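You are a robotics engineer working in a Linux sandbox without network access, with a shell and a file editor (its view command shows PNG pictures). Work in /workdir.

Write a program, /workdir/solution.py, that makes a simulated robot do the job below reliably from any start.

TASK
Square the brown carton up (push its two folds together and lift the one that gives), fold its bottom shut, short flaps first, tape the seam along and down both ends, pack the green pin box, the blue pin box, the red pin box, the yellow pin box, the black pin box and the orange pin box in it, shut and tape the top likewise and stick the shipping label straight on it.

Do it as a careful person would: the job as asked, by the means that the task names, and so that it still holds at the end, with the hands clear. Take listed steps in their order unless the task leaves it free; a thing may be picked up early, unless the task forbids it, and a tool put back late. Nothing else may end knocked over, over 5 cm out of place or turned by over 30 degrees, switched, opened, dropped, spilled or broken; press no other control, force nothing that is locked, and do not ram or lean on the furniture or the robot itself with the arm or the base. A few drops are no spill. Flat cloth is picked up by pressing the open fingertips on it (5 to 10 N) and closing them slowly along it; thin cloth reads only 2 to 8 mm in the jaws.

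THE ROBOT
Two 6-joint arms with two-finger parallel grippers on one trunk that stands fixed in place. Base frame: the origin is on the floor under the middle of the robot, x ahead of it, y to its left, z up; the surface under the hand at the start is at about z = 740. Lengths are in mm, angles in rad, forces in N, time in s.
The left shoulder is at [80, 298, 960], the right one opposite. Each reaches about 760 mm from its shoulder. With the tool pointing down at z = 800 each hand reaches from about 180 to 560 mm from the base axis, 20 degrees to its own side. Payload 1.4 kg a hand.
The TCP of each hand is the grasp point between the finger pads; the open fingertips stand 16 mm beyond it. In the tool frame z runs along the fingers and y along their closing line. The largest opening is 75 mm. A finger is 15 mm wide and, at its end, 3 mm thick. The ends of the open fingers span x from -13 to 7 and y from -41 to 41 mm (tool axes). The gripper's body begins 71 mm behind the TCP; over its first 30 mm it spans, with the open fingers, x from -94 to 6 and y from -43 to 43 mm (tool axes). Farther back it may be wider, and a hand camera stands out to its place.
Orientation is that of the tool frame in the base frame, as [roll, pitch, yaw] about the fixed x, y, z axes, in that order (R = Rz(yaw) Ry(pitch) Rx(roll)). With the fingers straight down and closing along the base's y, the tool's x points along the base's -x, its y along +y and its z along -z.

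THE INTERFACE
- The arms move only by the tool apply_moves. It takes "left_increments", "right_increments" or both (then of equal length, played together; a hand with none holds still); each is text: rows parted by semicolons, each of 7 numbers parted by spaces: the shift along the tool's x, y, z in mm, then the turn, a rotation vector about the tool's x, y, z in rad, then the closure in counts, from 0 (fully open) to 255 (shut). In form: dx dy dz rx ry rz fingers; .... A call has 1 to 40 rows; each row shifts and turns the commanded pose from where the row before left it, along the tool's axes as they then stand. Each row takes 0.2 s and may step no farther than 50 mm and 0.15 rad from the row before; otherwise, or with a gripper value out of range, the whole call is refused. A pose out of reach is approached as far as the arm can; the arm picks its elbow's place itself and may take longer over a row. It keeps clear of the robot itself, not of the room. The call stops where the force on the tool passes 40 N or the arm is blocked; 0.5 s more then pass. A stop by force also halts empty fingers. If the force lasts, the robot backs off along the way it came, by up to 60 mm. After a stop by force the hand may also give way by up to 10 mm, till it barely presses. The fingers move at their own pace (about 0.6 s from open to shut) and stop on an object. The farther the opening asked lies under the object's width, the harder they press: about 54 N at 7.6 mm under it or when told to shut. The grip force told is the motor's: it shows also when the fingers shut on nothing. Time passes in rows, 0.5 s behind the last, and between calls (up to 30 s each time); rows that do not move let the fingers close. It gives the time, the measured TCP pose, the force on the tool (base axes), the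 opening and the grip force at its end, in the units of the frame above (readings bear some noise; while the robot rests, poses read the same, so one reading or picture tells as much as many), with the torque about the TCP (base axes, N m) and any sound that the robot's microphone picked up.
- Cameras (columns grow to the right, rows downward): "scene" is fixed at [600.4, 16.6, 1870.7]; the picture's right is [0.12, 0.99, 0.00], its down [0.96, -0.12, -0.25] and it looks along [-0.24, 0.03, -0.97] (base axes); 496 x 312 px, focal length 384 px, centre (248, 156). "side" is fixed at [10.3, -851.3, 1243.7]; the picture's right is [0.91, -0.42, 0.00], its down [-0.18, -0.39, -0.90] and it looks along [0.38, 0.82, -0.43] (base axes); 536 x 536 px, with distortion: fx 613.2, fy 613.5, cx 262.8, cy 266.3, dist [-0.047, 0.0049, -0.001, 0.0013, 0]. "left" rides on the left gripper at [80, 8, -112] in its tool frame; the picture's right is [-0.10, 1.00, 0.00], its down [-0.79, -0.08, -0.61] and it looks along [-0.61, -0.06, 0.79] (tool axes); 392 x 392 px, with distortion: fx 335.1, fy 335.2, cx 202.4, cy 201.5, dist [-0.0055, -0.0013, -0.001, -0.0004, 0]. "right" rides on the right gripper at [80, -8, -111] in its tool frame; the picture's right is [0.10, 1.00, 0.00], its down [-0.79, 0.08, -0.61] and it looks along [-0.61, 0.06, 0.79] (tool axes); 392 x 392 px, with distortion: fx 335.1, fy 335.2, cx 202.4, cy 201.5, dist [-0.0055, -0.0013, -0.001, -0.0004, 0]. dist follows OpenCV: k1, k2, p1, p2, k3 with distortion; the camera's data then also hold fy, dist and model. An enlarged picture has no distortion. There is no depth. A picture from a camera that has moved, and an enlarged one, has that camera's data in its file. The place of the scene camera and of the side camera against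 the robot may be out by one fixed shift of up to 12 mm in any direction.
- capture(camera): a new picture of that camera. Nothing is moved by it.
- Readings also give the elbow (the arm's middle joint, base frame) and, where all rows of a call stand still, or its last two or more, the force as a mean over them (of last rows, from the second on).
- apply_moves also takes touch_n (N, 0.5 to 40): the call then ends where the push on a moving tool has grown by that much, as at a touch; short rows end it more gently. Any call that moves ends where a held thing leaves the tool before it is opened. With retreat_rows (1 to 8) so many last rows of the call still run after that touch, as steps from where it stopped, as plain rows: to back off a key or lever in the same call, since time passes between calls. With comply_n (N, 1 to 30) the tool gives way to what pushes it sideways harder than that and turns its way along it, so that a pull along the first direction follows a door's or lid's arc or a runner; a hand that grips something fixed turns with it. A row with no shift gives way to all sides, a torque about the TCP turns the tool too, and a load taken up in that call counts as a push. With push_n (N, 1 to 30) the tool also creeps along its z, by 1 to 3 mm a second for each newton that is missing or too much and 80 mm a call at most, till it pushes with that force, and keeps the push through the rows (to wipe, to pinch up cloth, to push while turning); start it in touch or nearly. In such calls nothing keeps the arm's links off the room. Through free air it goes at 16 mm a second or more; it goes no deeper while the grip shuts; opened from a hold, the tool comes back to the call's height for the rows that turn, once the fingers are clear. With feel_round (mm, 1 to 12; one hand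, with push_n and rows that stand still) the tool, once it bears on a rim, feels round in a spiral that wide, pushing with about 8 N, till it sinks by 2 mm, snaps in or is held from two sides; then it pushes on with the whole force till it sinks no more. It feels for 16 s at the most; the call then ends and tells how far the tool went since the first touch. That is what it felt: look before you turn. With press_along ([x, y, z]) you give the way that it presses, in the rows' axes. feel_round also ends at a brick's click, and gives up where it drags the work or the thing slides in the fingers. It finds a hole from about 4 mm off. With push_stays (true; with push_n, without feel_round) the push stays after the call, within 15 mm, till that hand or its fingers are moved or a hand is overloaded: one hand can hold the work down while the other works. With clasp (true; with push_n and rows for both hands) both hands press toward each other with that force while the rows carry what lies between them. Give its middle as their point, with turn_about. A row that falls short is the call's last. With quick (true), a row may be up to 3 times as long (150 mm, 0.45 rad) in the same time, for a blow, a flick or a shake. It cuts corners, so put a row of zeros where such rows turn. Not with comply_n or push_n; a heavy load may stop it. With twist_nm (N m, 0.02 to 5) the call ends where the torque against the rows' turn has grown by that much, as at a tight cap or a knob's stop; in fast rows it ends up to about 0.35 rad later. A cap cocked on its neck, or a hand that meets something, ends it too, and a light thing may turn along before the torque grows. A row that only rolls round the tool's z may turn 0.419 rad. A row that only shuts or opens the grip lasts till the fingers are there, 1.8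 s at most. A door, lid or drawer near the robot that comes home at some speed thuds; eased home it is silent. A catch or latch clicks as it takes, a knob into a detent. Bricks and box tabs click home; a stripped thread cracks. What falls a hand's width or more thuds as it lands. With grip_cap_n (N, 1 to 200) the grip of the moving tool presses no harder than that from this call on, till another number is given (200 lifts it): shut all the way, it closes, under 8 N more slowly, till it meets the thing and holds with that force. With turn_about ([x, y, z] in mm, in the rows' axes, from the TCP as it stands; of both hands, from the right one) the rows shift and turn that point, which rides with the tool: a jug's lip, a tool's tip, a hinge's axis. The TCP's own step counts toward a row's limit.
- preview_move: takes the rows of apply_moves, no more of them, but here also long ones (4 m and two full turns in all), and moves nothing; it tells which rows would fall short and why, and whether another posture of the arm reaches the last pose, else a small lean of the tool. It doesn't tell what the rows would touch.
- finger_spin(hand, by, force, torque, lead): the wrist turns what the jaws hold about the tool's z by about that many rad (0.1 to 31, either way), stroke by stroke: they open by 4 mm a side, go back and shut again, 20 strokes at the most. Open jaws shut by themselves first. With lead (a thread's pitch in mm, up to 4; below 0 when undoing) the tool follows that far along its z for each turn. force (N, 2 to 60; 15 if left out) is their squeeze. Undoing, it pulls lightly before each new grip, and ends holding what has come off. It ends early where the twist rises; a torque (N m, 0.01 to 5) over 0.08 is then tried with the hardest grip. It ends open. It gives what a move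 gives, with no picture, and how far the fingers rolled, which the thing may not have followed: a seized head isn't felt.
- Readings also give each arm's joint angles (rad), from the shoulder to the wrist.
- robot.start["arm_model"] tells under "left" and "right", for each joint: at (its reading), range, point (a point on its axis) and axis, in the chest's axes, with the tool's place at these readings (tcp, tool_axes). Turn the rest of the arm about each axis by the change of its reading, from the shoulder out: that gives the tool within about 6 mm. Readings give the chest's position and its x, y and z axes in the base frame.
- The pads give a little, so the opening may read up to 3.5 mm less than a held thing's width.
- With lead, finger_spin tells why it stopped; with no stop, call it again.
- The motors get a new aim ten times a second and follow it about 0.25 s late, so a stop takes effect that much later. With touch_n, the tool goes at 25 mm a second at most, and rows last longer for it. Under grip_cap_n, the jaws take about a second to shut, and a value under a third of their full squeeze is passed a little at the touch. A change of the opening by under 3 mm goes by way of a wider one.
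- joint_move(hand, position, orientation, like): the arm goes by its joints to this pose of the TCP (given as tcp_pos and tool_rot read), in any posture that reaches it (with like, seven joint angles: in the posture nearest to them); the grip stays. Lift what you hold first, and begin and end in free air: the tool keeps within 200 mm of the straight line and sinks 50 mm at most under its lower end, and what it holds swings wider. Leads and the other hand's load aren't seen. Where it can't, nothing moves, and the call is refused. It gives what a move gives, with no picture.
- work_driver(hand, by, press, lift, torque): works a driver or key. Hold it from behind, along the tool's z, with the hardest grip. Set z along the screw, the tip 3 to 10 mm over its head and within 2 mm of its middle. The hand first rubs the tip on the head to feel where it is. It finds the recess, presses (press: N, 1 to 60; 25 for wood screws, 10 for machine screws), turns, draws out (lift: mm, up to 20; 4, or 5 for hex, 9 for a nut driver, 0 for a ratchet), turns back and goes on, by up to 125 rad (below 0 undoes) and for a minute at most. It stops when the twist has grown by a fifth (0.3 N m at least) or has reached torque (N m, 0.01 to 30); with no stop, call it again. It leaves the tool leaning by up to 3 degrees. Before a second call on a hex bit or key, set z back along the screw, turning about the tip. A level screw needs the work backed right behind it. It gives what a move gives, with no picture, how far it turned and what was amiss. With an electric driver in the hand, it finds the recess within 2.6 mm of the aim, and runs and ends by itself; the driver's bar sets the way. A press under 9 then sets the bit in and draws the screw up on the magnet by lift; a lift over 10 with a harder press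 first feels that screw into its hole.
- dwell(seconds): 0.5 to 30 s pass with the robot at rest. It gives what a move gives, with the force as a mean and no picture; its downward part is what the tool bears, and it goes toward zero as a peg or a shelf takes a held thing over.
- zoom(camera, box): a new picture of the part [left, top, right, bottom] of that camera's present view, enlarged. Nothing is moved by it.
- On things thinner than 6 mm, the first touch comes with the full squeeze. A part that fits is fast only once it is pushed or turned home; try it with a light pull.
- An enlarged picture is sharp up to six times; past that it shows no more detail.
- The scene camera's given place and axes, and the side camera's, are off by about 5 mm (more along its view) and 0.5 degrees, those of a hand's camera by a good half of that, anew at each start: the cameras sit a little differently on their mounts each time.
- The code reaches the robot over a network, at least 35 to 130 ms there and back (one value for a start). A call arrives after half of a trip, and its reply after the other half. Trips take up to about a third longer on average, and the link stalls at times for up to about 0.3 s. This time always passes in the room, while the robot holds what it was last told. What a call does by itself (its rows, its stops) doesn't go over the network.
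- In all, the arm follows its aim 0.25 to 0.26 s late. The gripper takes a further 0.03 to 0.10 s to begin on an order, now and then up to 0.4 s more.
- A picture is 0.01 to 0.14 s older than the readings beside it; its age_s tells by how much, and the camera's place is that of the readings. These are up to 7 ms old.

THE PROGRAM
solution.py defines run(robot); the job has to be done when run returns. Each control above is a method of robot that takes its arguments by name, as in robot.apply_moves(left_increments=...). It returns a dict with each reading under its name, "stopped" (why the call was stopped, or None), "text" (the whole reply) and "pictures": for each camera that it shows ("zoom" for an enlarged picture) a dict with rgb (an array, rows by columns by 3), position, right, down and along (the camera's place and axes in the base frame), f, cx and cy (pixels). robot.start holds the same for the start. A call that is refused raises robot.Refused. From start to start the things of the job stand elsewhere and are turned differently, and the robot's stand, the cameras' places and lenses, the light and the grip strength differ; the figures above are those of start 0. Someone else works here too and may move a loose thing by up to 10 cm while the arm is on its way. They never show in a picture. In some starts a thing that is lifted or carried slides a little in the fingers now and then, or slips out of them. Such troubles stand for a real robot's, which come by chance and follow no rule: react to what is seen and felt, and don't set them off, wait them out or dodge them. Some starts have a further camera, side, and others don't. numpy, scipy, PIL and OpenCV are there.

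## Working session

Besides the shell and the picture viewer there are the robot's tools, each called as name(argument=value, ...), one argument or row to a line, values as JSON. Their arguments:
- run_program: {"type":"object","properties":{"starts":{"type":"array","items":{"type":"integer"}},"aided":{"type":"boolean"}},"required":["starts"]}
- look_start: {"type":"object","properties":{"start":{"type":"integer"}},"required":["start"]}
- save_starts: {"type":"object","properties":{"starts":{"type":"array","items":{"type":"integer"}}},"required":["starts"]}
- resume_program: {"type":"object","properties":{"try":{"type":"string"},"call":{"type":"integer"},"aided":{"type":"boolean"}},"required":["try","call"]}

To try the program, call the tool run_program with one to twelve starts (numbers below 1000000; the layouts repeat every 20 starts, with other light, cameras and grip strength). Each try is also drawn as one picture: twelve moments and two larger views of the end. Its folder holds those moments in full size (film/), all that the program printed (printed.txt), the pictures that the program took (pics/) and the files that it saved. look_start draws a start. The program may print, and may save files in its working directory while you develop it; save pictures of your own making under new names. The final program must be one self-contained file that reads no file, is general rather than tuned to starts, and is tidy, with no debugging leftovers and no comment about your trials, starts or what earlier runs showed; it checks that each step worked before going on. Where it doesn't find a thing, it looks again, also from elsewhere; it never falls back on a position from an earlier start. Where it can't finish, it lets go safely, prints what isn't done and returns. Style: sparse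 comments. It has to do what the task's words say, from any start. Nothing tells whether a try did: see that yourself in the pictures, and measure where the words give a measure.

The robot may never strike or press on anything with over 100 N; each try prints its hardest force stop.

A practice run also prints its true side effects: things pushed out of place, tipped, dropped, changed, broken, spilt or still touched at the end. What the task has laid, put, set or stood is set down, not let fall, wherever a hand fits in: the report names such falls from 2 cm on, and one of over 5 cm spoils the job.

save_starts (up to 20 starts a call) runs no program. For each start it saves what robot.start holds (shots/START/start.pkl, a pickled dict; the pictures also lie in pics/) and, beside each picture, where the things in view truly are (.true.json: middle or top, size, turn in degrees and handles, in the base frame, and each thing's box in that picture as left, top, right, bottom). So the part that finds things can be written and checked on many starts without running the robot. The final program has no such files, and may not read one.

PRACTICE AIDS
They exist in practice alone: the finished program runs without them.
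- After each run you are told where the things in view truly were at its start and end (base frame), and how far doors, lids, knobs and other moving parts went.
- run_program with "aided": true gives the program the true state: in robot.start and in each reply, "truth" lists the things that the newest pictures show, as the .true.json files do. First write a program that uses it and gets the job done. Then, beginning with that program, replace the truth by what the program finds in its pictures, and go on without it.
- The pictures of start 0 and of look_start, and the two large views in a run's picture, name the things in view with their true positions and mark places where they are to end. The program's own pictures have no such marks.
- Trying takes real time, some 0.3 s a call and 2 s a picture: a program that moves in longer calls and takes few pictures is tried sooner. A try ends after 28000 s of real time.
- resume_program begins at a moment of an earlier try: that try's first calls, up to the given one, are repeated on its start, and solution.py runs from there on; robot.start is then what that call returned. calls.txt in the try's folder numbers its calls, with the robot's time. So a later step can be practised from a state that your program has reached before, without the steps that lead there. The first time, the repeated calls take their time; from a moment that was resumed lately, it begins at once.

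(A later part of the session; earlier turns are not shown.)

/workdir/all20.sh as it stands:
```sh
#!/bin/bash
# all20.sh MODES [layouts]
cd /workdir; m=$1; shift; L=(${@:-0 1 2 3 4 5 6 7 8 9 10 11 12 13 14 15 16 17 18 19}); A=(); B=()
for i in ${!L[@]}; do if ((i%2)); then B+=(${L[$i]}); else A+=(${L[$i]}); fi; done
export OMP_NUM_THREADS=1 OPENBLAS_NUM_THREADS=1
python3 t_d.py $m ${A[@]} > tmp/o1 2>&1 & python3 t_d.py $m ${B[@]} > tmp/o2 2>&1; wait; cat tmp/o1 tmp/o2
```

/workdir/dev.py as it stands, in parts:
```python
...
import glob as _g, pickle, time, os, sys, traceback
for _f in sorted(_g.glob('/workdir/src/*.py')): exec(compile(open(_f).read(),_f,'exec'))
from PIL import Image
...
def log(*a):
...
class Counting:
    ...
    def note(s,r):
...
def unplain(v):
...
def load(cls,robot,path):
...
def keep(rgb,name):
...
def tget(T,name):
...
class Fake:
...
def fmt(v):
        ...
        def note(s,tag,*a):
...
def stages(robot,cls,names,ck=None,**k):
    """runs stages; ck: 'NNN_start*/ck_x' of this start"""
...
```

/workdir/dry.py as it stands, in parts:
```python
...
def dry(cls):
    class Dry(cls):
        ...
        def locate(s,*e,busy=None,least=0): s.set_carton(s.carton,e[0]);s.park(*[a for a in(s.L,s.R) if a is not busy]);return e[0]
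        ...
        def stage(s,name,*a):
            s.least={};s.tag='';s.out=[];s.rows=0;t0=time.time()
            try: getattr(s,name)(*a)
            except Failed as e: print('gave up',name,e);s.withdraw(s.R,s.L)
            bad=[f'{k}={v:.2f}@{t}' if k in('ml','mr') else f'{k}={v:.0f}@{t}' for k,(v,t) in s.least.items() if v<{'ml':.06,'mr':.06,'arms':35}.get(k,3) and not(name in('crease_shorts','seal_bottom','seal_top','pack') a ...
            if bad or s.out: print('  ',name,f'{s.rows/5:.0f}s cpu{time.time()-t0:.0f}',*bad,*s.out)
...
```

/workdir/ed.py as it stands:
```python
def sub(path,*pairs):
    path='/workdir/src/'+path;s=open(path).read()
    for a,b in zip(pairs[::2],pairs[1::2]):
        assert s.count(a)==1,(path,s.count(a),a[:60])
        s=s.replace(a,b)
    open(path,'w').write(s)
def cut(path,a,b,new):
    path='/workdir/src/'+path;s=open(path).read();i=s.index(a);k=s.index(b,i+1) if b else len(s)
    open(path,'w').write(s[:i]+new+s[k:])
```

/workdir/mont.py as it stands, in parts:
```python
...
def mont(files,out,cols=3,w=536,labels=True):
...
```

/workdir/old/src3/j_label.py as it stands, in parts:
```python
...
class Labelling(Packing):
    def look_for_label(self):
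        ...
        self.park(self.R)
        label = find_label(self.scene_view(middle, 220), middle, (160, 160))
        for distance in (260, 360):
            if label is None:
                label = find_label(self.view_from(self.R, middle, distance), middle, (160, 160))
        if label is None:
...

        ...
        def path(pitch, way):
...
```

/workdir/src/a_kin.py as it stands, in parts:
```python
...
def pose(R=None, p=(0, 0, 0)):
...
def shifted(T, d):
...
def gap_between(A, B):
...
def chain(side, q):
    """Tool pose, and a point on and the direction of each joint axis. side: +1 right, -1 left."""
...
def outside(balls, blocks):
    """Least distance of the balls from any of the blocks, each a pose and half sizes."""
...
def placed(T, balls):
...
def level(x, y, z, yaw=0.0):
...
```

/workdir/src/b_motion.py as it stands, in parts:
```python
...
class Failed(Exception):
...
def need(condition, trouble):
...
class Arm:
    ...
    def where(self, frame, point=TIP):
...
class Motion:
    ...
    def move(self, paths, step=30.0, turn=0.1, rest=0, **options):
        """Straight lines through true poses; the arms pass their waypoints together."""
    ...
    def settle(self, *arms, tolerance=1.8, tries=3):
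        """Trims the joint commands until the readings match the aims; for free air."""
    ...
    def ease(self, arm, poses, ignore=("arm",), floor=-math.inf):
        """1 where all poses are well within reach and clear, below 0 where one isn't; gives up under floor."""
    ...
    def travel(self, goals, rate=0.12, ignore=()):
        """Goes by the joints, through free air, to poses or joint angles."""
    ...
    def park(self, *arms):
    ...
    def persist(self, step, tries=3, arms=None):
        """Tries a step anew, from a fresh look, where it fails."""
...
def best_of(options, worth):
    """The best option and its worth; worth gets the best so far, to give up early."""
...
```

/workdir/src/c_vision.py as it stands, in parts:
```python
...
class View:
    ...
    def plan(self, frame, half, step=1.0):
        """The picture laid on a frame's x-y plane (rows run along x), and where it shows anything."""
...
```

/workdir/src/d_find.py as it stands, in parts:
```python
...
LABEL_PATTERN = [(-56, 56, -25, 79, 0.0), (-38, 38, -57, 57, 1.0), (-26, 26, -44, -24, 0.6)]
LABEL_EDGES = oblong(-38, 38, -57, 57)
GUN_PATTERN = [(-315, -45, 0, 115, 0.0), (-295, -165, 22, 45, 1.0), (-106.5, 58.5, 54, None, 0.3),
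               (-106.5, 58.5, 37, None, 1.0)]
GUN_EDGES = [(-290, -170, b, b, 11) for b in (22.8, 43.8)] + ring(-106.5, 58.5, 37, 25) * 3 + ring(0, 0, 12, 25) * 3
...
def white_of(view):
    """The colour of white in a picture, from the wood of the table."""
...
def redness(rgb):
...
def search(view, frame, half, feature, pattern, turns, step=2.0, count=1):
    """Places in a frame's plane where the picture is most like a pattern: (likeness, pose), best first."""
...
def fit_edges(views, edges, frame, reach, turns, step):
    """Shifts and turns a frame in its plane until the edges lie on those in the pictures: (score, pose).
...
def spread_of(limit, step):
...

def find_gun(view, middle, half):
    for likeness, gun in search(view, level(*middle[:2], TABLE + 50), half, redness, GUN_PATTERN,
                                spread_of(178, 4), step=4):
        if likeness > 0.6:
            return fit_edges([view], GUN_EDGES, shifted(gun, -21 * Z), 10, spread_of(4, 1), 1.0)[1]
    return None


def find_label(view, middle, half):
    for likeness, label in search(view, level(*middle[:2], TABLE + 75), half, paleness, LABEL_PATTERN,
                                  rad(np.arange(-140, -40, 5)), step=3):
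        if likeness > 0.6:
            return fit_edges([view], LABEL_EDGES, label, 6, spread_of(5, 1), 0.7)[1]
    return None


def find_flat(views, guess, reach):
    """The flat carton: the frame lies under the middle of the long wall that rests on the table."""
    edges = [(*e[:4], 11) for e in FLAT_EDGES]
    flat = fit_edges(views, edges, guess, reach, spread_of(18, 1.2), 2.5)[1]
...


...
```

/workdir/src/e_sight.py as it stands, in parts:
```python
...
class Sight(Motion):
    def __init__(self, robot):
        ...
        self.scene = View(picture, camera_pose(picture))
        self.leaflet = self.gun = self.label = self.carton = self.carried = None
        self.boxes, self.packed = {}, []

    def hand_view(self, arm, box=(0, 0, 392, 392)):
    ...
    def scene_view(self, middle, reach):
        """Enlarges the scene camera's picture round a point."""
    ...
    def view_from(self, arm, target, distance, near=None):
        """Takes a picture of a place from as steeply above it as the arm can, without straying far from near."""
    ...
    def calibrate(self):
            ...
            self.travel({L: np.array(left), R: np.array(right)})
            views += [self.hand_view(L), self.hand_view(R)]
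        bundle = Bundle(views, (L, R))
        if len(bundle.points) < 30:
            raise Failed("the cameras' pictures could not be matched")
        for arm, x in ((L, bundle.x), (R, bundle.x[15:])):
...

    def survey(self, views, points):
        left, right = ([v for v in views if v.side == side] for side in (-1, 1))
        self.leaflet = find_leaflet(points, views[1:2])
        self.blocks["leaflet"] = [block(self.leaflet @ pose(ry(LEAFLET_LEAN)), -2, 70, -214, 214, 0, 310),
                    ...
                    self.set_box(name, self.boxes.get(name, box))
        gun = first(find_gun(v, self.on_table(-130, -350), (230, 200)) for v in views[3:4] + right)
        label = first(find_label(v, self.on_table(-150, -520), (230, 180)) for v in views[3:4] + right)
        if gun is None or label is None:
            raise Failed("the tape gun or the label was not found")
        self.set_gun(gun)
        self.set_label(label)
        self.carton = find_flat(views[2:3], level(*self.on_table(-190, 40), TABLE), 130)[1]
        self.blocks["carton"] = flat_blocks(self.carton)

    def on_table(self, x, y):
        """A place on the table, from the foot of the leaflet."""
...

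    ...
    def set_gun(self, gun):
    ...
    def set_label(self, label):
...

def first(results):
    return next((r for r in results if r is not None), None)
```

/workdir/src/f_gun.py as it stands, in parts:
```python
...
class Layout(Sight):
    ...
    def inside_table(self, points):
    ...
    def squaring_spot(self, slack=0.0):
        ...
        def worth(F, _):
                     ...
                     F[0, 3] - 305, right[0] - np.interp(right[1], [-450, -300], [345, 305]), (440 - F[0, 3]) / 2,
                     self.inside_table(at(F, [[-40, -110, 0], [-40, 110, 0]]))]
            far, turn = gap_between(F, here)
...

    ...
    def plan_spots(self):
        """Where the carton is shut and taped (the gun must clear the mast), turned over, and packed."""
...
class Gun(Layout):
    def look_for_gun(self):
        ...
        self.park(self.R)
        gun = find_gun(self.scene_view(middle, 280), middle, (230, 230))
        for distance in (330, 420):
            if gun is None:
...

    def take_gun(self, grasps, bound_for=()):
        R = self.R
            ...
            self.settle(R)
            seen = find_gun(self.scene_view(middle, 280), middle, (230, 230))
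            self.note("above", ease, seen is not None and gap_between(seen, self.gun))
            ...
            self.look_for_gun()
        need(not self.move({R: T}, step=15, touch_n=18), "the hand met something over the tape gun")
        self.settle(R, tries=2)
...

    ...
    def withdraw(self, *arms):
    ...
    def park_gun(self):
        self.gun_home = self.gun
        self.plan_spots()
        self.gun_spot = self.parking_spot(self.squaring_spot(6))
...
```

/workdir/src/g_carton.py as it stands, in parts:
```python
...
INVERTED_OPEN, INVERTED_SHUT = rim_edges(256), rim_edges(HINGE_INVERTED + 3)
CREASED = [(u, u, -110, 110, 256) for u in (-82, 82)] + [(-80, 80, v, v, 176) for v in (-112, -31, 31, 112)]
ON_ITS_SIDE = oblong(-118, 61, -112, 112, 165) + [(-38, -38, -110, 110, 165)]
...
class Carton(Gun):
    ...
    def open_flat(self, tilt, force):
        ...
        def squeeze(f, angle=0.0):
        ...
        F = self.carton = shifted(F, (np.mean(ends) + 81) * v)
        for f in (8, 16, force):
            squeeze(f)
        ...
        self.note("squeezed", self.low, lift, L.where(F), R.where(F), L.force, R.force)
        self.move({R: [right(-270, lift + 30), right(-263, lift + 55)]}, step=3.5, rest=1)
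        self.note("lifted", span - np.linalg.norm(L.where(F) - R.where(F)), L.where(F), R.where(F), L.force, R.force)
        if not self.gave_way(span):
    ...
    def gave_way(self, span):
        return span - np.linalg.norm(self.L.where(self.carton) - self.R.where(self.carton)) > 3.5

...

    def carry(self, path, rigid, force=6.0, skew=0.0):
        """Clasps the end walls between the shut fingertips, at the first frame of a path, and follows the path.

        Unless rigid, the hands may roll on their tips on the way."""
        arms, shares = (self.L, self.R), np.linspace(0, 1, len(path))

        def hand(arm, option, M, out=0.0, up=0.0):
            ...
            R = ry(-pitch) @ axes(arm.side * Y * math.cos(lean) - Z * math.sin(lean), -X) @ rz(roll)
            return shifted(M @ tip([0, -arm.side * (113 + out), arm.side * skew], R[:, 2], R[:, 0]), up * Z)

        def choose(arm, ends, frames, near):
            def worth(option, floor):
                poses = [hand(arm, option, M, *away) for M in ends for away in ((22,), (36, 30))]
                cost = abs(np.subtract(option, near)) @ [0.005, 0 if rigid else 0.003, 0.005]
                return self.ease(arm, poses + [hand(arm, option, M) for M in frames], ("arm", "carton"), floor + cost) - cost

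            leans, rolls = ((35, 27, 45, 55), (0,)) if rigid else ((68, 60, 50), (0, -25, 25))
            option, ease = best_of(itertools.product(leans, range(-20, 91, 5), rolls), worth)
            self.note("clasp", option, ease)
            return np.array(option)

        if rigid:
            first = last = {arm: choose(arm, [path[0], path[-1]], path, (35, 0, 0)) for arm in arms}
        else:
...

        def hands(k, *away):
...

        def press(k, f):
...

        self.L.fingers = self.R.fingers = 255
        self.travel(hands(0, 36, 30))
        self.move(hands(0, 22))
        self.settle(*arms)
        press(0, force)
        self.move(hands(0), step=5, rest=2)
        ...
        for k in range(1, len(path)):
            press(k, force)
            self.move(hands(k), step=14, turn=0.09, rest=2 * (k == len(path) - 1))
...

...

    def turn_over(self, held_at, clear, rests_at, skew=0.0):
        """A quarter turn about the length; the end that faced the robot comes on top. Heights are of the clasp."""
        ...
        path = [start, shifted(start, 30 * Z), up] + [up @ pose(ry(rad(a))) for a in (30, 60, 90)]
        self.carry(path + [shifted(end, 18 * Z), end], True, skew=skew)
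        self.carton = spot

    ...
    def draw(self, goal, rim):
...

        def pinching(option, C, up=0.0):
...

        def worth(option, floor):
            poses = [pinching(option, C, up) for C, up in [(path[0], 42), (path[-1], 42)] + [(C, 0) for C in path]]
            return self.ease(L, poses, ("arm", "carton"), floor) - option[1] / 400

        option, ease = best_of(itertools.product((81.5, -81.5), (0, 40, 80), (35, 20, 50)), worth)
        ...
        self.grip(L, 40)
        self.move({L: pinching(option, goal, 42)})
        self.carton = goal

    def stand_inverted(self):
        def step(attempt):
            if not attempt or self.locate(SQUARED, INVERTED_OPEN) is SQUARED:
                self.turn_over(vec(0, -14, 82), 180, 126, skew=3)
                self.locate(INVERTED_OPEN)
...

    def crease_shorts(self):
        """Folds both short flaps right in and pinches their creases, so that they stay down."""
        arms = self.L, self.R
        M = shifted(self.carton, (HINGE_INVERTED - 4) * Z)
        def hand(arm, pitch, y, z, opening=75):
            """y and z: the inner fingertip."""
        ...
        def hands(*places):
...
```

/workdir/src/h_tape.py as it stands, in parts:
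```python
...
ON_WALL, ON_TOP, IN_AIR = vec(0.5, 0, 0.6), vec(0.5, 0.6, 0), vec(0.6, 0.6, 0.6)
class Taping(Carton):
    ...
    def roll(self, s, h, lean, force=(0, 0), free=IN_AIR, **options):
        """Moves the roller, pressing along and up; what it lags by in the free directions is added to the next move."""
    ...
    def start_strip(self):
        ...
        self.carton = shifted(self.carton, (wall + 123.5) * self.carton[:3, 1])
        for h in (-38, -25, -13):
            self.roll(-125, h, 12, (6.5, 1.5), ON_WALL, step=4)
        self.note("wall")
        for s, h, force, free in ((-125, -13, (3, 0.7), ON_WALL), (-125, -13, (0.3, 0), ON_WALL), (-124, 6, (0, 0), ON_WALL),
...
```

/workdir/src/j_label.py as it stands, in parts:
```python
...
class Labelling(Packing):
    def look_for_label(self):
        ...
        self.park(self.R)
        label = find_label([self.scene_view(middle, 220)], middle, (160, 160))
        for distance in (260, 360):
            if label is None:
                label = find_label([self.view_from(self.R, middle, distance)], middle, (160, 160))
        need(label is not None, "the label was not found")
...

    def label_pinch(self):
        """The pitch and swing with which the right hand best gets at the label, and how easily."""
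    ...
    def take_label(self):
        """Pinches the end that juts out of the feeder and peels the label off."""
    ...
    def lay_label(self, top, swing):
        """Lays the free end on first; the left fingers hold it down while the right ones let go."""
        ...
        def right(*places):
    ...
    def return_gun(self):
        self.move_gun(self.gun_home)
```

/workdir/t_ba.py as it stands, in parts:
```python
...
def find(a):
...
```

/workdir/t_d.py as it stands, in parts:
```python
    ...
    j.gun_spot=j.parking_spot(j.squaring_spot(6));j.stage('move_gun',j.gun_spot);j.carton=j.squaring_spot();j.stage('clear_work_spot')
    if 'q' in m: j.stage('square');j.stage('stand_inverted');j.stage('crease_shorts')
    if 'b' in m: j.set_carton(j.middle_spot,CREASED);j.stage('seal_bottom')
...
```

```bash
cd /workdir; cat > tmp/e.py <<'E'
exec(open('/workdir/ed.py').read())
sub('j_label.py','find_label([self.scene_view(middle, 220)], middle','find_label(self.scene_view(middle, 220), middle',
 'find_label([self.view_from(self.R, middle, distance)], middle','find_label(self.view_from(self.R, middle, distance), middle')
cut('d_find.py','def find_gun','def find_flat','''def find_gun(view, middle, half):
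    for likeness, gun in search(view, level(*middle[:2], TABLE + 50), half, redness, GUN_PATTERN,
                                spread_of(178, 4), step=4):
        score, gun = fit_edges([view], GUN_EDGES, shifted(gun, -21 * Z), 10, spread_of(4, 1), 1.0)
        if likeness > 0.6 and score > 0.25:
            return gun
    return None


def find_label(view, middle, half):
    for likeness, label in search(view, level(*middle[:2], TABLE + 75), half, paleness, LABEL_PATTERN,
                                  rad(np.arange(-150, -30, 5)), step=3, count=2):
        score, label = fit_edges([view], LABEL_EDGES, label, 6, spread_of(5, 1), 0.7)
        if likeness > 0.7 and score > 0.4:
            return label
    return None


''')
sub('e_sight.py','''            views += [self.hand_view(L), self.hand_view(R)]
''','''            views += [self.hand_view(L), self.hand_view(R)]
            if right[0] > 1:
                views.insert(4, self.scene_view(vec(400, -480, 780), 300))
''',
'''        left, right = ([v for v in views if v.side == side] for side in (-1, 1))
''','''        left = [view for view in views if view.side < 0]
''',
'''        gun = first(find_gun(v, self.on_table(-130, -350), (230, 200)) for v in views[3:4] + right)
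        label = first(find_label(v, self.on_table(-150, -520), (230, 180)) for v in views[3:4] + right)
        if gun is None or label is None:
            raise Failed("the tape gun or the label was not found")
        self.set_gun(gun)
        self.set_label(label)
''','''        self.set_gun(self.seek("tape gun", find_gun, self.on_table(-130, -350), (230, 200), views[4:2:-1]))
        self.set_label(self.seek("label", find_label, self.on_table(-150, -520), (230, 180), views[4:2:-1]))
''',
'''    def on_table(self''','''    def seek(self, name, find, middle, half, views):
        """Looks for a thing on the right in these views, then with the right hand from above."""
        places = ([*(middle[:2] + shift), TABLE + 50] for shift in ((0, 0), (-90, -50), (90, -50), (0, 90)))
        for view in itertools.chain(views, (self.view_from(self.R, vec(*place), 340) for place in places)):
            found = find(view, middle, half)
            if found is not None:
                return found
        raise Failed(f"the {name} was not found")

    def on_table(self''',
'''

def first(results):
    return next((r for r in results if r is not None), None)
''','')
cut('j_label.py','        label = find_label(self.scene_view','    def label_pinch','''        self.set_label(self.seek("label", find_label, middle, (160, 160), [self.scene_view(middle, 220)]))

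''')
cut('f_gun.py','        gun = find_gun(self.scene_view(middle, 280), middle, (230, 230))\n        for','    def take_gun','''        self.set_gun(self.seek("tape gun", find_gun, middle, (230, 230), [self.scene_view(middle, 280)]))

''')
cut('f_gun.py','            seen = find_gun(self.scene','        need(not self.move({R: T}','''            views, before = [self.scene_view(middle, 280), self.hand_view(R)], self.gun
            fits = [fit_edges([view], GUN_EDGES, before, 5, spread_of(2, 1), 1.0) for view in views]
            self.note("above", ease, [(s, inv(before) @ G) for s, G in fits], views[1])
            if fits[0][0] > 0.25:
                break
            self.look_for_gun()
            if gap_between(before, self.gun)[0] < 8:
                self.travel({R: shifted(T, 80 * Z)})
                self.move({R: shifted(T, 50 * Z)})
                self.settle(R)
                break
        else:
            raise Failed("the tape gun does not lie still")
        if self.gun_home is None:
            self.gun_home = self.gun
''')
sub('f_gun.py','        self.gun_home = self.gun\n        self.plan_spots()','        self.plan_spots()')
sub('e_sight.py','self.leaflet = self.gun = self.label','self.leaflet = self.gun = self.gun_home = self.label')
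# squaring
sub('g_carton.py','for f in (8, 16, force):','for f in (7, 14, 21):',
'''        self.move({R: [right(-270, lift + 30), right(-263, lift + 55)]}, step=3.5, rest=1)
''','''        squeeze(force)
        self.move({L: L.aim, R: [right(-271, lift + 16), right(-270, lift + 30), right(-263, lift + 55)]}, step=3.5)
''','self.R.where(self.carton)) > 3.5','self.R.where(self.carton)) > 4.5',
"CREASED = [(u, u, -110, 110, 256) for u in (-82, 82)] + [(-80, 80, v, v, 176) for v in (-112, -31, 31, 112)]",
'''CREASED = ([(u, u, -110, 110, 256) for u in (-82, 82)] + [(-80, 80, v, v, 176) for v in (-112, 112)]
           + [(-78, 78, s * v, s * v, z, name) for s, name in ((1, "left"), (-1, "right"))
              for v, z in ((41, 216), (34, 196), (31, 180), (32, 165), (35, 151))])''',
"for C, up in [(path[0], 42), (path[-1], 42)]","for C, up in [(path[0], 42), (path[-1], 60)]",
'''            return self.ease(L, poses, ("arm", "carton"), floor) - option[1] / 400
''','''            cost = option[1] / 400 + 0.4 * (option[0] < 0) + 0.1 * (option[2] > 40)
            return self.ease(L, poses, ("arm", "carton"), floor + cost) - cost
''',"self.move({L: pinching(option, goal, 42)})","self.move({L: pinching(option, goal, 60)})")
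E
python3 tmp/e.py; cat > t_q.py <<'E'
exec(open('dev.py').read())
for k in (0,9,1,3,4,5,6,10,12,15,17,18):
    V,P,T=pickle.load(open(f'tmp/cal{k}.pkl','rb'));V=unplain(V);row=[]
    for v in V[3:4]:
        for lik,g in search(v,level(400,-380,790),(230,220),redness,GUN_PATTERN,spread_of(178,4),step=4,count=2):
            s,l=fit_edges([v],GUN_EDGES,shifted(g,-21*Z),10,spread_of(4,1),1.);row.append(f"{lik:.2f}/{s:.2f}")
            row.append('moved '+' '.join('%.2f'%fit_edges([v],GUN_EDGES,l@level(*d),5,spread_of(2,1),1.)[0] for d in ((15,0,0),(40,0,0),(0,15,0),(0,-25,0))) if lik>.7 else '')
    print(k,*row)
E
python3 t_q.py
```

```text
0 0.89/0.55 moved 0.30 0.20 0.29 0.19 0.65/0.27 
9 0.93/0.55 moved 0.29 0.17 0.25 0.17 0.68/0.28 
1 0.81/0.37 moved 0.21 0.15 0.25 0.15 0.63/0.35 
3 0.89/0.44 moved 0.27 0.16 0.28 0.16 0.66/0.38 
4 0.92/0.54 moved 0.29 0.16 0.22 0.15 0.68/0.34 
5 0.88/0.49 moved 0.28 0.15 0.28 0.19 0.66/0.38 
6 0.77/0.40 moved 0.20 0.13 0.18 0.13 0.68/0.24 
10 0.91/0.50 moved 0.30 0.20 0.21 0.17 0.68/0.26 
12 0.89/0.54 moved 0.27 0.15 0.27 0.21 0.65/0.30 
15 0.94/0.52 moved 0.29 0.18 0.26 0.14 0.68/0.31 
17 0.94/0.60 moved 0.34 0.24 0.28 0.16 0.70/0.34 
18 0.91/0.50 moved 0.27 0.16 0.25 0.15 0.67/0.23 
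```

```bash
cd /workdir; cat > tmp/e.py <<'E'
exec(open('/workdir/ed.py').read())
cut('d_find.py','def find_gun','def find_label','''def find_gun(view, middle, half):
    for likeness, gun in search(view, level(*middle[:2], TABLE + 50), half, redness, GUN_PATTERN,
                                spread_of(178, 4), step=4):
        if likeness > 0.73:
            return fit_edges([view], GUN_EDGES, shifted(gun, -21 * Z), 10, spread_of(4, 1), 1.0)[1]
    return None


def gun_stays(view, gun):
    """False if the red that shows round the gun's place lies elsewhere than on its handle and core."""
    rgb, seen = view.plan(gun @ pose(None, [-180, 45, 20]), (190, 130), 2.0)
    a, b = np.mgrid[-370:11:2, -85:176:2]
    red = (redness(rgb / white_of(view)) > 0.7) & (seen > 0)
    own = (np.hypot(a + 106.5, b - 58.5) < 43) | (abs(b - 33) < 20) & (abs(a + 225) < 80)
    return (red & own).sum() > max(100, 0.88 * red.sum())


''')
cut('f_gun.py','            views, before = [self','        if self.gun_home is None','''            view, before = self.scene_view(middle, 280), self.gun
            self.note("above", ease, gun_stays(view, before), view)
            if gun_stays(view, before) or looked_twice:
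                break
            self.look_for_gun()
            looked_twice = gap_between(before, self.gun)[0] < 8
''')
sub('f_gun.py','''        self.look_for_gun()
        for _ in range(3):''','''        self.look_for_gun()
        looked_twice = False
        for _ in range(4):''')
E
python3 tmp/e.py; cat > t_q.py <<'E'
exec(open('dev.py').read())
ims=[]
for k in (0,9,1,3,4,5,6,10,12,15,17,18):
    V,P,T=pickle.load(open(f'tmp/cal{k}.pkl','rb'));V=unplain(V);v=V[3]
    l=find_gun(v,(400,-380),(230,220));rgb,seen=v.plan(l @ pose(None, [-180, 45, 20]), (190, 130), 2.0);r=redness(rgb/white_of(v))
    print(k,gun_stays(v,l),[int(gun_stays(v,l@level(*d))) for d in ((6,0,0),(0,6,0),(15,0,0),(40,0,0),(0,15,0),(0,-25,0))],(r>.7).sum())
    ims.append(Image.fromarray(np.uint8(np.dstack([(r>.7)*255,r*255,seen*100]))))
from mont import mont
mont(ims,'tmp/m.png',6,200)
E
python3 t_q.py
```

```text
0 True [1, 1, 1, 0, 0, 0] 213
9 True [1, 1, 1, 0, 0, 0] 1515
1 True [1, 1, 1, 0, 1, 0] 249
3 True [1, 1, 1, 0, 1, 0] 126
4 True [1, 1, 1, 0, 1, 0] 1589
5 True [1, 1, 1, 0, 1, 0] 1586
6 True [1, 1, 1, 0, 0, 0] 1015
10 False [0, 0, 0, 0, 0, 0] 55
12 True [1, 1, 1, 0, 1, 0] 1620
15 True [1, 1, 1, 0, 1, 0] 457
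17 True [1, 1, 1, 0, 0, 0] 1570
18 True [1, 1, 1, 0, 1, 0] 1547
```

View /workdir/tmp/m.png

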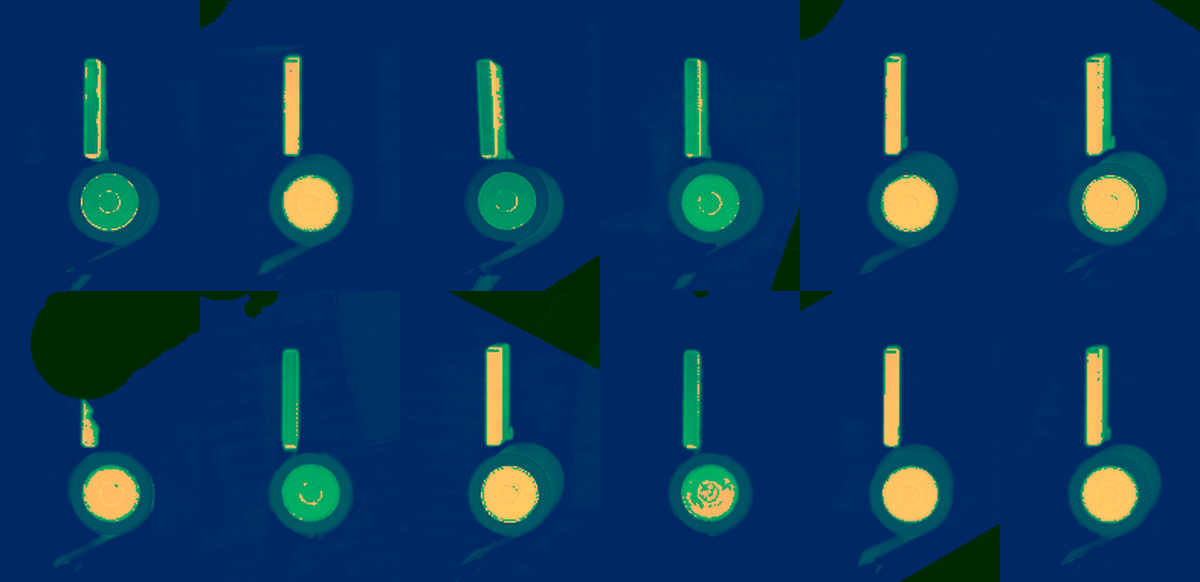

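```bash
cd /workdir; cat > tmp/e.py <<'E'
exec(open('/workdir/ed.py').read())
sub('d_find.py','> 0.7) & (seen > 0)','> 0.53) & (seen > 0)','max(100, 0.88 * red.sum())','max(150, 0.85 * red.sum())')
sub('g_carton.py','''    def carry(self, path, rigid, force=6.0, skew=0.0):
        """Clasps the end walls between the shut fingertips, at the first frame of a path, and follows the path.

        Unless rigid, the hands may roll on their tips on the way."""''','''    def carry(self, path, rigid, braced=False):
        """Clasps the end walls between the fingertips, at the first frame of a path, and follows the path.

        Unless rigid, the hands may roll on their tips on the way. Braced, the open fingers keep the walls upright."""''',
'''(113 + out), arm.side * skew], R[:, 2]''','''(113 + 2 * braced + out), 0], R[:, 2]''',
'''                cost = abs(np.subtract(option, near)) @ [0.005, 0 if rigid else 0.003, 0.005]
''','''                cost = abs(np.subtract(option, near)) @ [0.005, 0.003 * (braced or not rigid), 0.005 * (not braced)]
''',
'''            option, ease = best_of(itertools.product(leans, range(-20, 91, 5), rolls), worth)
''','''            pitches, rolls = (range(35, 91, 5), (90, -90)) if braced else (range(-20, 91, 5), rolls)
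            option, ease = best_of(itertools.product(leans, pitches, rolls), worth)
''',
'''        if rigid:
            first = last = {arm: choose(arm, [path[0], path[-1]], path, (35, 0, 0)) for arm in arms}''',
'''        self.L.fingers = self.R.fingers = 0 if braced else 255
        if rigid:
            first = last = {arm: choose(arm, [path[0], path[-1]], path, (35, 70, 0)) for arm in arms}''',
'''        self.L.fingers = self.R.fingers = 255
        self.travel(hands(0, 36, 30))''','''        self.travel(hands(0, 36, 30))''',
'press(0, force)','press(0, 6)','press(k, force)','press(k, 6)',
'def turn_over(self, held_at, clear, rests_at, skew=0.0):','def turn_over(self, held_at, clear, rests_at, braced=False):',
'True, skew=skew)','True, braced)','180, 126, skew=3)','180, 126, braced=True)',
'''    def crease_shorts(self):
        """Folds both short flaps right in and pinches their creases, so that they stay down."""
''','''    def fold_bottom_shorts(self):
        def step(attempt):
            if attempt:
                self.locate(INVERTED_OPEN, CREASED)
            self.crease_shorts()
            need(self.locate(CREASED, INVERTED_OPEN) is CREASED, "the short flaps do not stay down")

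        self.persist(step)

    def crease_shorts(self):
        """Folds both short flaps right in and pinches their creases, so that they stay down."""
''')
sub('h_tape.py','''        for h in (-38, -25, -13):
            self.roll(-125, h, 12, (6.5, 1.5), ON_WALL, step=4)
''','''        self.roll(-125, -38, 12, (6.5, 1.5), ON_WALL, step=4)
        self.heard = self.heard.replace("snap", "")
        for h in (-25, -13):
            self.roll(-125, h, 12, (6.5, 1.5), ON_WALL, step=4)
''')
E
python3 tmp/e.py; sed -i "s/j.stage('crease_shorts')/j.stage('fold_bottom_shorts')/" t_d.py; sed -i "s/name in('crease_shorts'/name in('fold_bottom_shorts'/" dry.py; sed -i 's/^find_gun=lambda.*/gun_stays=lambda *a:True/' dry.py
sed -i 's/^from mont.*//; s/^mont(ims.*//' t_q.py; python3 t_q.py | head -12; grep -v "^CHECK" runs/050_start0/log.txt | grep -n -A28 "#[0-9]* shut " | tail -42 | cut -c1-150
```

```text
0 True [1, 1, 1, 0, 1, 0] 213
9 True [1, 1, 1, 0, 0, 0] 1515
1 True [1, 1, 1, 0, 0, 0] 249
3 True [1, 1, 1, 0, 1, 0] 126
4 True [1, 1, 1, 0, 0, 0] 1589
5 True [1, 1, 1, 0, 1, 0] 1586
6 True [1, 1, 1, 0, 0, 0] 1015
10 True [1, 1, 1, 0, 0, 0] 55
12 True [1, 1, 1, 0, 1, 0] 1620
15 True [1, 1, 1, 0, 0, 0] 457
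17 True [1, 1, 1, 0, 0, 0] 1570
18 True [1, 1, 1, 0, 1, 0] 1547
50-318s #183 roll -114 15 [0.2 -119.3 10.7] [0.6 3.2 4.7] 3 
51-320s #184 roll -104 15 [3.3 -107.4 20.6] [-1.3 5.2 1.3] 3 
52-321s #185 roll -104 12 [-4.2 -103.6 10.5] [0.8 4.9 0.0] 3 
53-322s #186 roll -104 12 [-2.0 -103.5 11.1] [1.8 4.6 0.0] 4 
54-323s #187 roll -80 12 [1.4 -79.1 11.5] [1.1 4.1 0.0] 5 
55-325s #188 roll -55 12 [1.7 -54.4 11.7] [0.2 3.7 0.0] 6 
56-325s #188 started 
57-326s #189 clasp (20,0.80,0.40,0) 1.00 
58-335s #193 roll -15 12 [0.9 -12.2 12.1] [-0.2 2.0 0.0] 8 
59-337s #194 roll 25 12 [-2.4 28.4 12.1] [0.9 -0.0 0.0] 9 
60-340s #195 roll 55 12 [-1.8 54.3 11.7] [1.9 0.4 0.0] 10 
61-342s #196 roll 80 12 [-2.3 75.4 10.6] [3.0 3.1 0.0] 11 
--
144:777s #474 shut [3.6 82.3 101.8] 
145-781s #476 locate 0 (0.34) <383,-105,740|46.6> from <384,-104,740|45.1> C[441, -46, 790] yaw-44 tilt90
146-786s #481 above 1.00 (1.56,0.01) 
147-806s #490 roll -92 12 [-2.5 -89.4 9.0] [1.3 -1.6 0.0] 1 
148-806s #491 roll -92 12 [-1.3 -90.2 8.5] [1.9 -2.7 0.0] 1 
149-807s #492 roll -100 28 [0.1 -99.6 18.9] [1.9 -2.7 0.0] 1 
150-809s #493 roll -145 20 [-4.1 -142.1 9.1] [1.9 -2.7 0.0] 1 
151-   SOUND 494 ['heard: snap']
152-810s #494 roll -145 -52.00 [-1.7 -145.3 -53.8] [2.9 -2.5 1.1] 1 
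153-812s #495 roll -127 -52.00 [-3.9 -129.0 -60.4] [4.9 -2.5 6.1] 0 
154-814s #496 roll -125 -52.00 [-2.1 -123.6 -57.0] [6.0 0.0 9.2] 1 
155-   SOUND 497 ['heard: snap, rip']
156-815s #497 roll -125 -38 [3.1 -123.0 -37.9] [4.4 0.0 9.1] 2 
157-817s #498 roll -125 -25 [3.0 -123.0 -26.1] [2.9 0.0 9.8] 2 
158-818s #499 roll -125 -13 [3.5 -122.9 -12.1] [1.2 0.0 9.2] 3 
159-818s #499 wall 
160-819s #500 roll -125 -13 [3.9 -121.6 -11.5] [-0.8 0.0 8.3] 3 
161-820s #501 roll -125 -13 [1.5 -124.1 -13.1] [-1.5 0.0 8.3] 3 
162-821s #502 roll -124 6 [-5.3 -122.5 -0.3] [1.1 0.0 12.1] 3 
163-822s #503 roll -114 15 [-4.0 -115.9 12.2] [3.5 1.1 13.8] 3 
164-823s #504 roll -104 15 [1.1 -106.1 18.0] [2.9 2.4 12.0] 3 
165-824s #505 roll -104 12 [6.1 -108.9 12.0] [-0.1 5.3 0.0] 4 
166-826s #506 roll -104 12 [3.8 -108.9 11.0] [-2.0 8.3 0.0] 4 
167-827s #507 roll -80 12 [2.0 -81.6 12.1] [-3.1 9.2 0.0] 5 
168-829s #508 roll -55 12 [1.6 -53.1 12.8] [-3.8 8.1 0.0] 6 
169-829s #510 failed the tape did not take C[440, -46, 790] yaw-44 tilt90 gun[434, -155, 1001] yaw-37 tilt92 box[393, -71, 761]t4 box[453, -125, 762]t
170-   SOUND 512 ['heard: snap']
171-856s #525 locate 0 (0.28) <382,-105,740|46.9> from <384,-105,740|46.6> C[440, -46, 790] yaw-44 tilt90
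172-869s #531 pressed down [0.3 47.0 103.2] 
```

```bash
cd /workdir; time ./all20.sh qv | grep "^[0-9]\|stand_inv\|Error\|gave" | cut -c1-230 | paste -s -d' ' | sed 's/ \([0-9]* \[\)/\n\1/g; s/  */ /g; s/stand_inverted//g; s/clasp//g'
```

```text
0 [588.7 40.3] <380,-105,740|44.0>  29s cpu2 ((35,50,-90),(0.50)) ((27,70,90),(0.78))
2 [475. -18.] <336,-169,740|32.9>  28s cpu2 ((35,45,-90),(0.50)) ((27,50,90),(0.15))
4 [471. -64.9] <332,-175,740|32.0>  30s cpu2 ((35,40,-90),(0.21)) ((27,60,90),(0.59))
6 [ 487.4 -137.2] <348,-152,740|35.6>  30s cpu2 ((27,45,90),(0.42)) ((35,60,90),(0.58))
8 [595. 32.8] <380,-105,740|44.0>  29s cpu2 ((35,60,-90),(0.58)) ((27,70,90),(0.74))
10 [487. -98.2] <348,-153,740|35.5>  30s cpu2 ((35,50,90),(0.54)) ((35,60,90),(0.58))
12 [540.4 82.7] <380,-105,740|44.0>  31s cpu2 mr=0.05@carry:265/j3 r:carton=-49@carry:257 ((35,60,-90),(0.54)) ((55,60,-90),(-0.01))
14 [490. -37.1] <351,-148,740|36.3>  29s cpu2 ((35,45,-90),(0.50)) ((27,50,90),(0.12))
16 [580. 4.4] <380,-105,740|44.0>  31s cpu2 mr=0.03@carry:257/j4 ((35,50,-90),(0.54)) ((35,55,90),(0.10))
18 [591.2 -87.9] <380,-105,740|44.0>  27s cpu2 l:carton=-21@carry:257 ((55,60,90),(0.10)) ((35,70,90),(0.61))
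1 [583. 5.1] <380,-105,740|44.0>  31s cpu2 mr=0.05@carry:269/j4 ((35,50,-90),(0.50)) ((35,55,90),(0.12))
3 [545.2 28.6] <380,-105,740|44.0>  31s cpu2 ((35,45,-90),(0.52)) ((35,55,90),(0.34))
5 [544.4 31.5] <380,-105,740|44.0>  29s cpu2 mr=0.05@carry:257/j4 ((35,60,-90),(0.54)) ((45,55,90),(0.15))
7 [535. -88.7] <380,-105,740|44.0>  30s cpu2 ((35,50,90),(0.54)) ((27,65,90),(0.59))
9 [471.6 79.2] <333,-174,740|32.1>  31s cpu2 mr=0.01@carry:257/j4 ((35,55,-90),(0.50)) ((45,50,90),(-0.01))
11 [580. -43.5] <380,-105,740|44.0>  28s cpu2 ((35,65,-90),(0.60)) ((27,60,90),(0.35))
13 [520. 82.2] <380,-105,740|44.0>  31s cpu2 ((35,45,-90),(0.51)) ((27,60,90),(0.46))
15 [ 491.4 -119.7] <352,-146,740|36.6>  29s cpu2 ((35,45,90),(0.18)) ((35,60,90),(0.58))
17 [651.6 -32.2] <422,-70,740|50.0>  30s cpu2 mr=0.05@carry:257/j4 ((35,65,-90),(0.60)) ((35,70,90),(0.21))
19 [580. 65.9] <380,-105,740|44.0>  29s cpu2 ((35,60,-90),(0.58)) ((35,65,90),(0.66))
real	2m6.558s
user	4m6.833s
sys	0m0.355s
```

```bash
cd /workdir; cat > tmp/e.py <<'E'
exec(open('/workdir/ed.py').read())
sub('g_carton.py','''                return self.ease(arm, poses + [hand(arm, option, M) for M in frames], ("arm", "carton"), floor + cost) - cost
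''','''                ease = self.ease(arm, poses + [hand(arm, option, M) for M in frames], ("arm", "carton"), floor + cost)
                if braced:
                    ease = min(ease, outside(placed(hand(arm, option, path[0]), HAND), self.blocks["carton"]) / 15)
                return ease - cost
''','''leans, rolls = ((35, 27, 45, 55), (0,)) if rigid''','''leans, rolls = ((35, 27, 45, 55, 20), (0,)) if rigid''')
sub('f_gun.py','''                     self.inside_table(at(F, [[-40, -110, 0], [-40, 110, 0]]))]''','''                     self.inside_table(at(F, [[-40, -110, 0], [-40, 110, 0]])), (F[0, 3] - F[1, 3] - 275) / 3]''')
E
python3 tmp/e.py
cat > src/z_run.py <<'E'


def run(robot):
    job = Labelling(robot)
    steps = [("look over the table", job.calibrate), ("lay the tape gun ready", job.park_gun),
             ("make room for the carton", job.clear_work_spot), ("square the carton up", job.square),
             ("stand it bottom up", job.stand_inverted), ("fold the bottom's short flaps", job.fold_bottom_shorts),
             ("shut and tape the bottom", job.seal_bottom), ("stand the carton upright", job.stand_upright),
             ("pack the pin boxes", job.pack), ("shut and tape the top", job.seal_top),
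             ("turn the carton for the label", job.ready_label), ("stick the label on", job.stick_label)]
    for k, (_, step) in enumerate(steps):
        try:
            step()
        except (Failed, robot.Refused) as trouble:
            print(f"Stopped: {trouble}. Not done: {'; '.join(name for name, _ in steps[k:])}.")
            job.withdraw(job.R, job.L)
            break
    try:
        job.return_gun()
    except (Failed, robot.Refused) as trouble:
        print(f"Stopped: {trouble}. Not done: put the tape gun back.")
    job.withdraw(job.R, job.L)
E
cat > build.py <<'E'
import ast,glob,re,sys
s=''.join(open(f).read() for f in sorted(glob.glob('/workdir/src/*.py')))
lines=s.split('\n');drop=set()
for n in ast.walk(ast.parse(s)):
    if isinstance(n,ast.Expr) and isinstance(n.value,ast.Call) and getattr(n.value.func,'attr','')=='note': drop|=set(range(n.lineno-1,n.end_lineno))
    if isinstance(n,ast.FunctionDef) and n.name=='note': drop|=set(range(n.lineno-1,n.end_lineno+1))
s='\n'.join(l for i,l in enumerate(lines) if i not in drop)
s=re.sub(r'except Failed as trouble:(\n\s+if attempt ==)',r'except Failed:\1',s)
ast.parse(s);open(sys.argv[1] if len(sys.argv)>1 else '/workdir/solution.py','w').write(s);print(len(s.split('\n')),'lines')
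E
python3 build.py tmp/built.py; python3 -m pyflakes tmp/built.py 2>&1 | head
sed -i 's/^        self.move_gun(self.gun_home)/        if self.gun_home is not None:\n            self.move_gun(self.gun_home)/' src/j_label.py
time ./all20.sh qv 1 2 5 9 12 18 13 19 | grep "^[0-9]\|stand_inv\|Error\|gave\|square" | cut -c1-230 | paste -s -d' ' | sed 's/ \([0-9]* \[\)/\n\1/g; s/  */ /g; s/stand_inverted//g; s/clasp//g'
```

```text
2166 lines
python3.13: No module named pyflakes
1 [583. 5.1] <380,-105,740|44.0>  31s cpu2 mr=0.05@carry:272/j4 ((35,50,-90),(0.50)) ((35,55,90),(0.12))
5 [544.4 31.5] <380,-105,740|44.0>  29s cpu2 mr=0.05@carry:260/j4 ((35,60,-90),(0.54)) ((45,55,90),(0.15))
12 [540.4 82.7] <380,-105,740|44.0>  31s cpu3 mr=0.05@carry:272/j4 ((35,45,-90),(0.50)) ((35,50,90),(0.11))
13 [520. 82.2] <380,-105,740|44.0>  29s cpu2 ((35,45,-90),(0.53)) ((35,60,90),(0.58))
2 [475. -18.] <336,-169,740|32.9>  28s cpu2 ((35,45,-90),(0.50)) ((27,50,90),(0.15))
9 [471.6 79.2] <333,-174,740|32.1>  28s cpu2 ((35,55,-90),(0.50)) ((35,50,90),(0.16))
18 [591.2 -87.9] <380,-105,740|44.0>  27s cpu1 ml=0.01@carry:256/j3 l:carton=1@carry:260 ((45,55,90),(-0.05)) ((35,70,90),(0.61))
19 [580. 65.9] <380,-105,740|44.0> square 65s cpu3 l:green=-1@break_in:199  29s cpu2 ((35,60,-90),(0.58)) ((35,65,90),(0.66))
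real	0m51.984s
user	1m39.405s
sys	0m0.323s
```

```bash
cd /workdir; cat > solution.py <<'E'
exec(open('/workdir/dev.py').read())
def lab(j):
    j.park(j.L,j.R)
    j.focus=(j.label[:3,3],130)
    sw=j.take_label()
    top=j.carton@pose(None,[-20,-60,9]);j.focus=(top[:3,3]+20*Z,150);log('top',fmt(top))
    j.lay_label(top,sw)
    j.park(j.L,j.R)
    v=j.scene_view(top[:3,3],150);keep(v.rgb,'end');log(tget(j.robot.last,'shipping label'));j.note('final',v)
def run(robot):
    stages(robot,Labelling,['calibrate',lab],pics=('pinched','lying','pressed','freed','wiped'),quiet=('way',))
E
```

```text
(no output)
```

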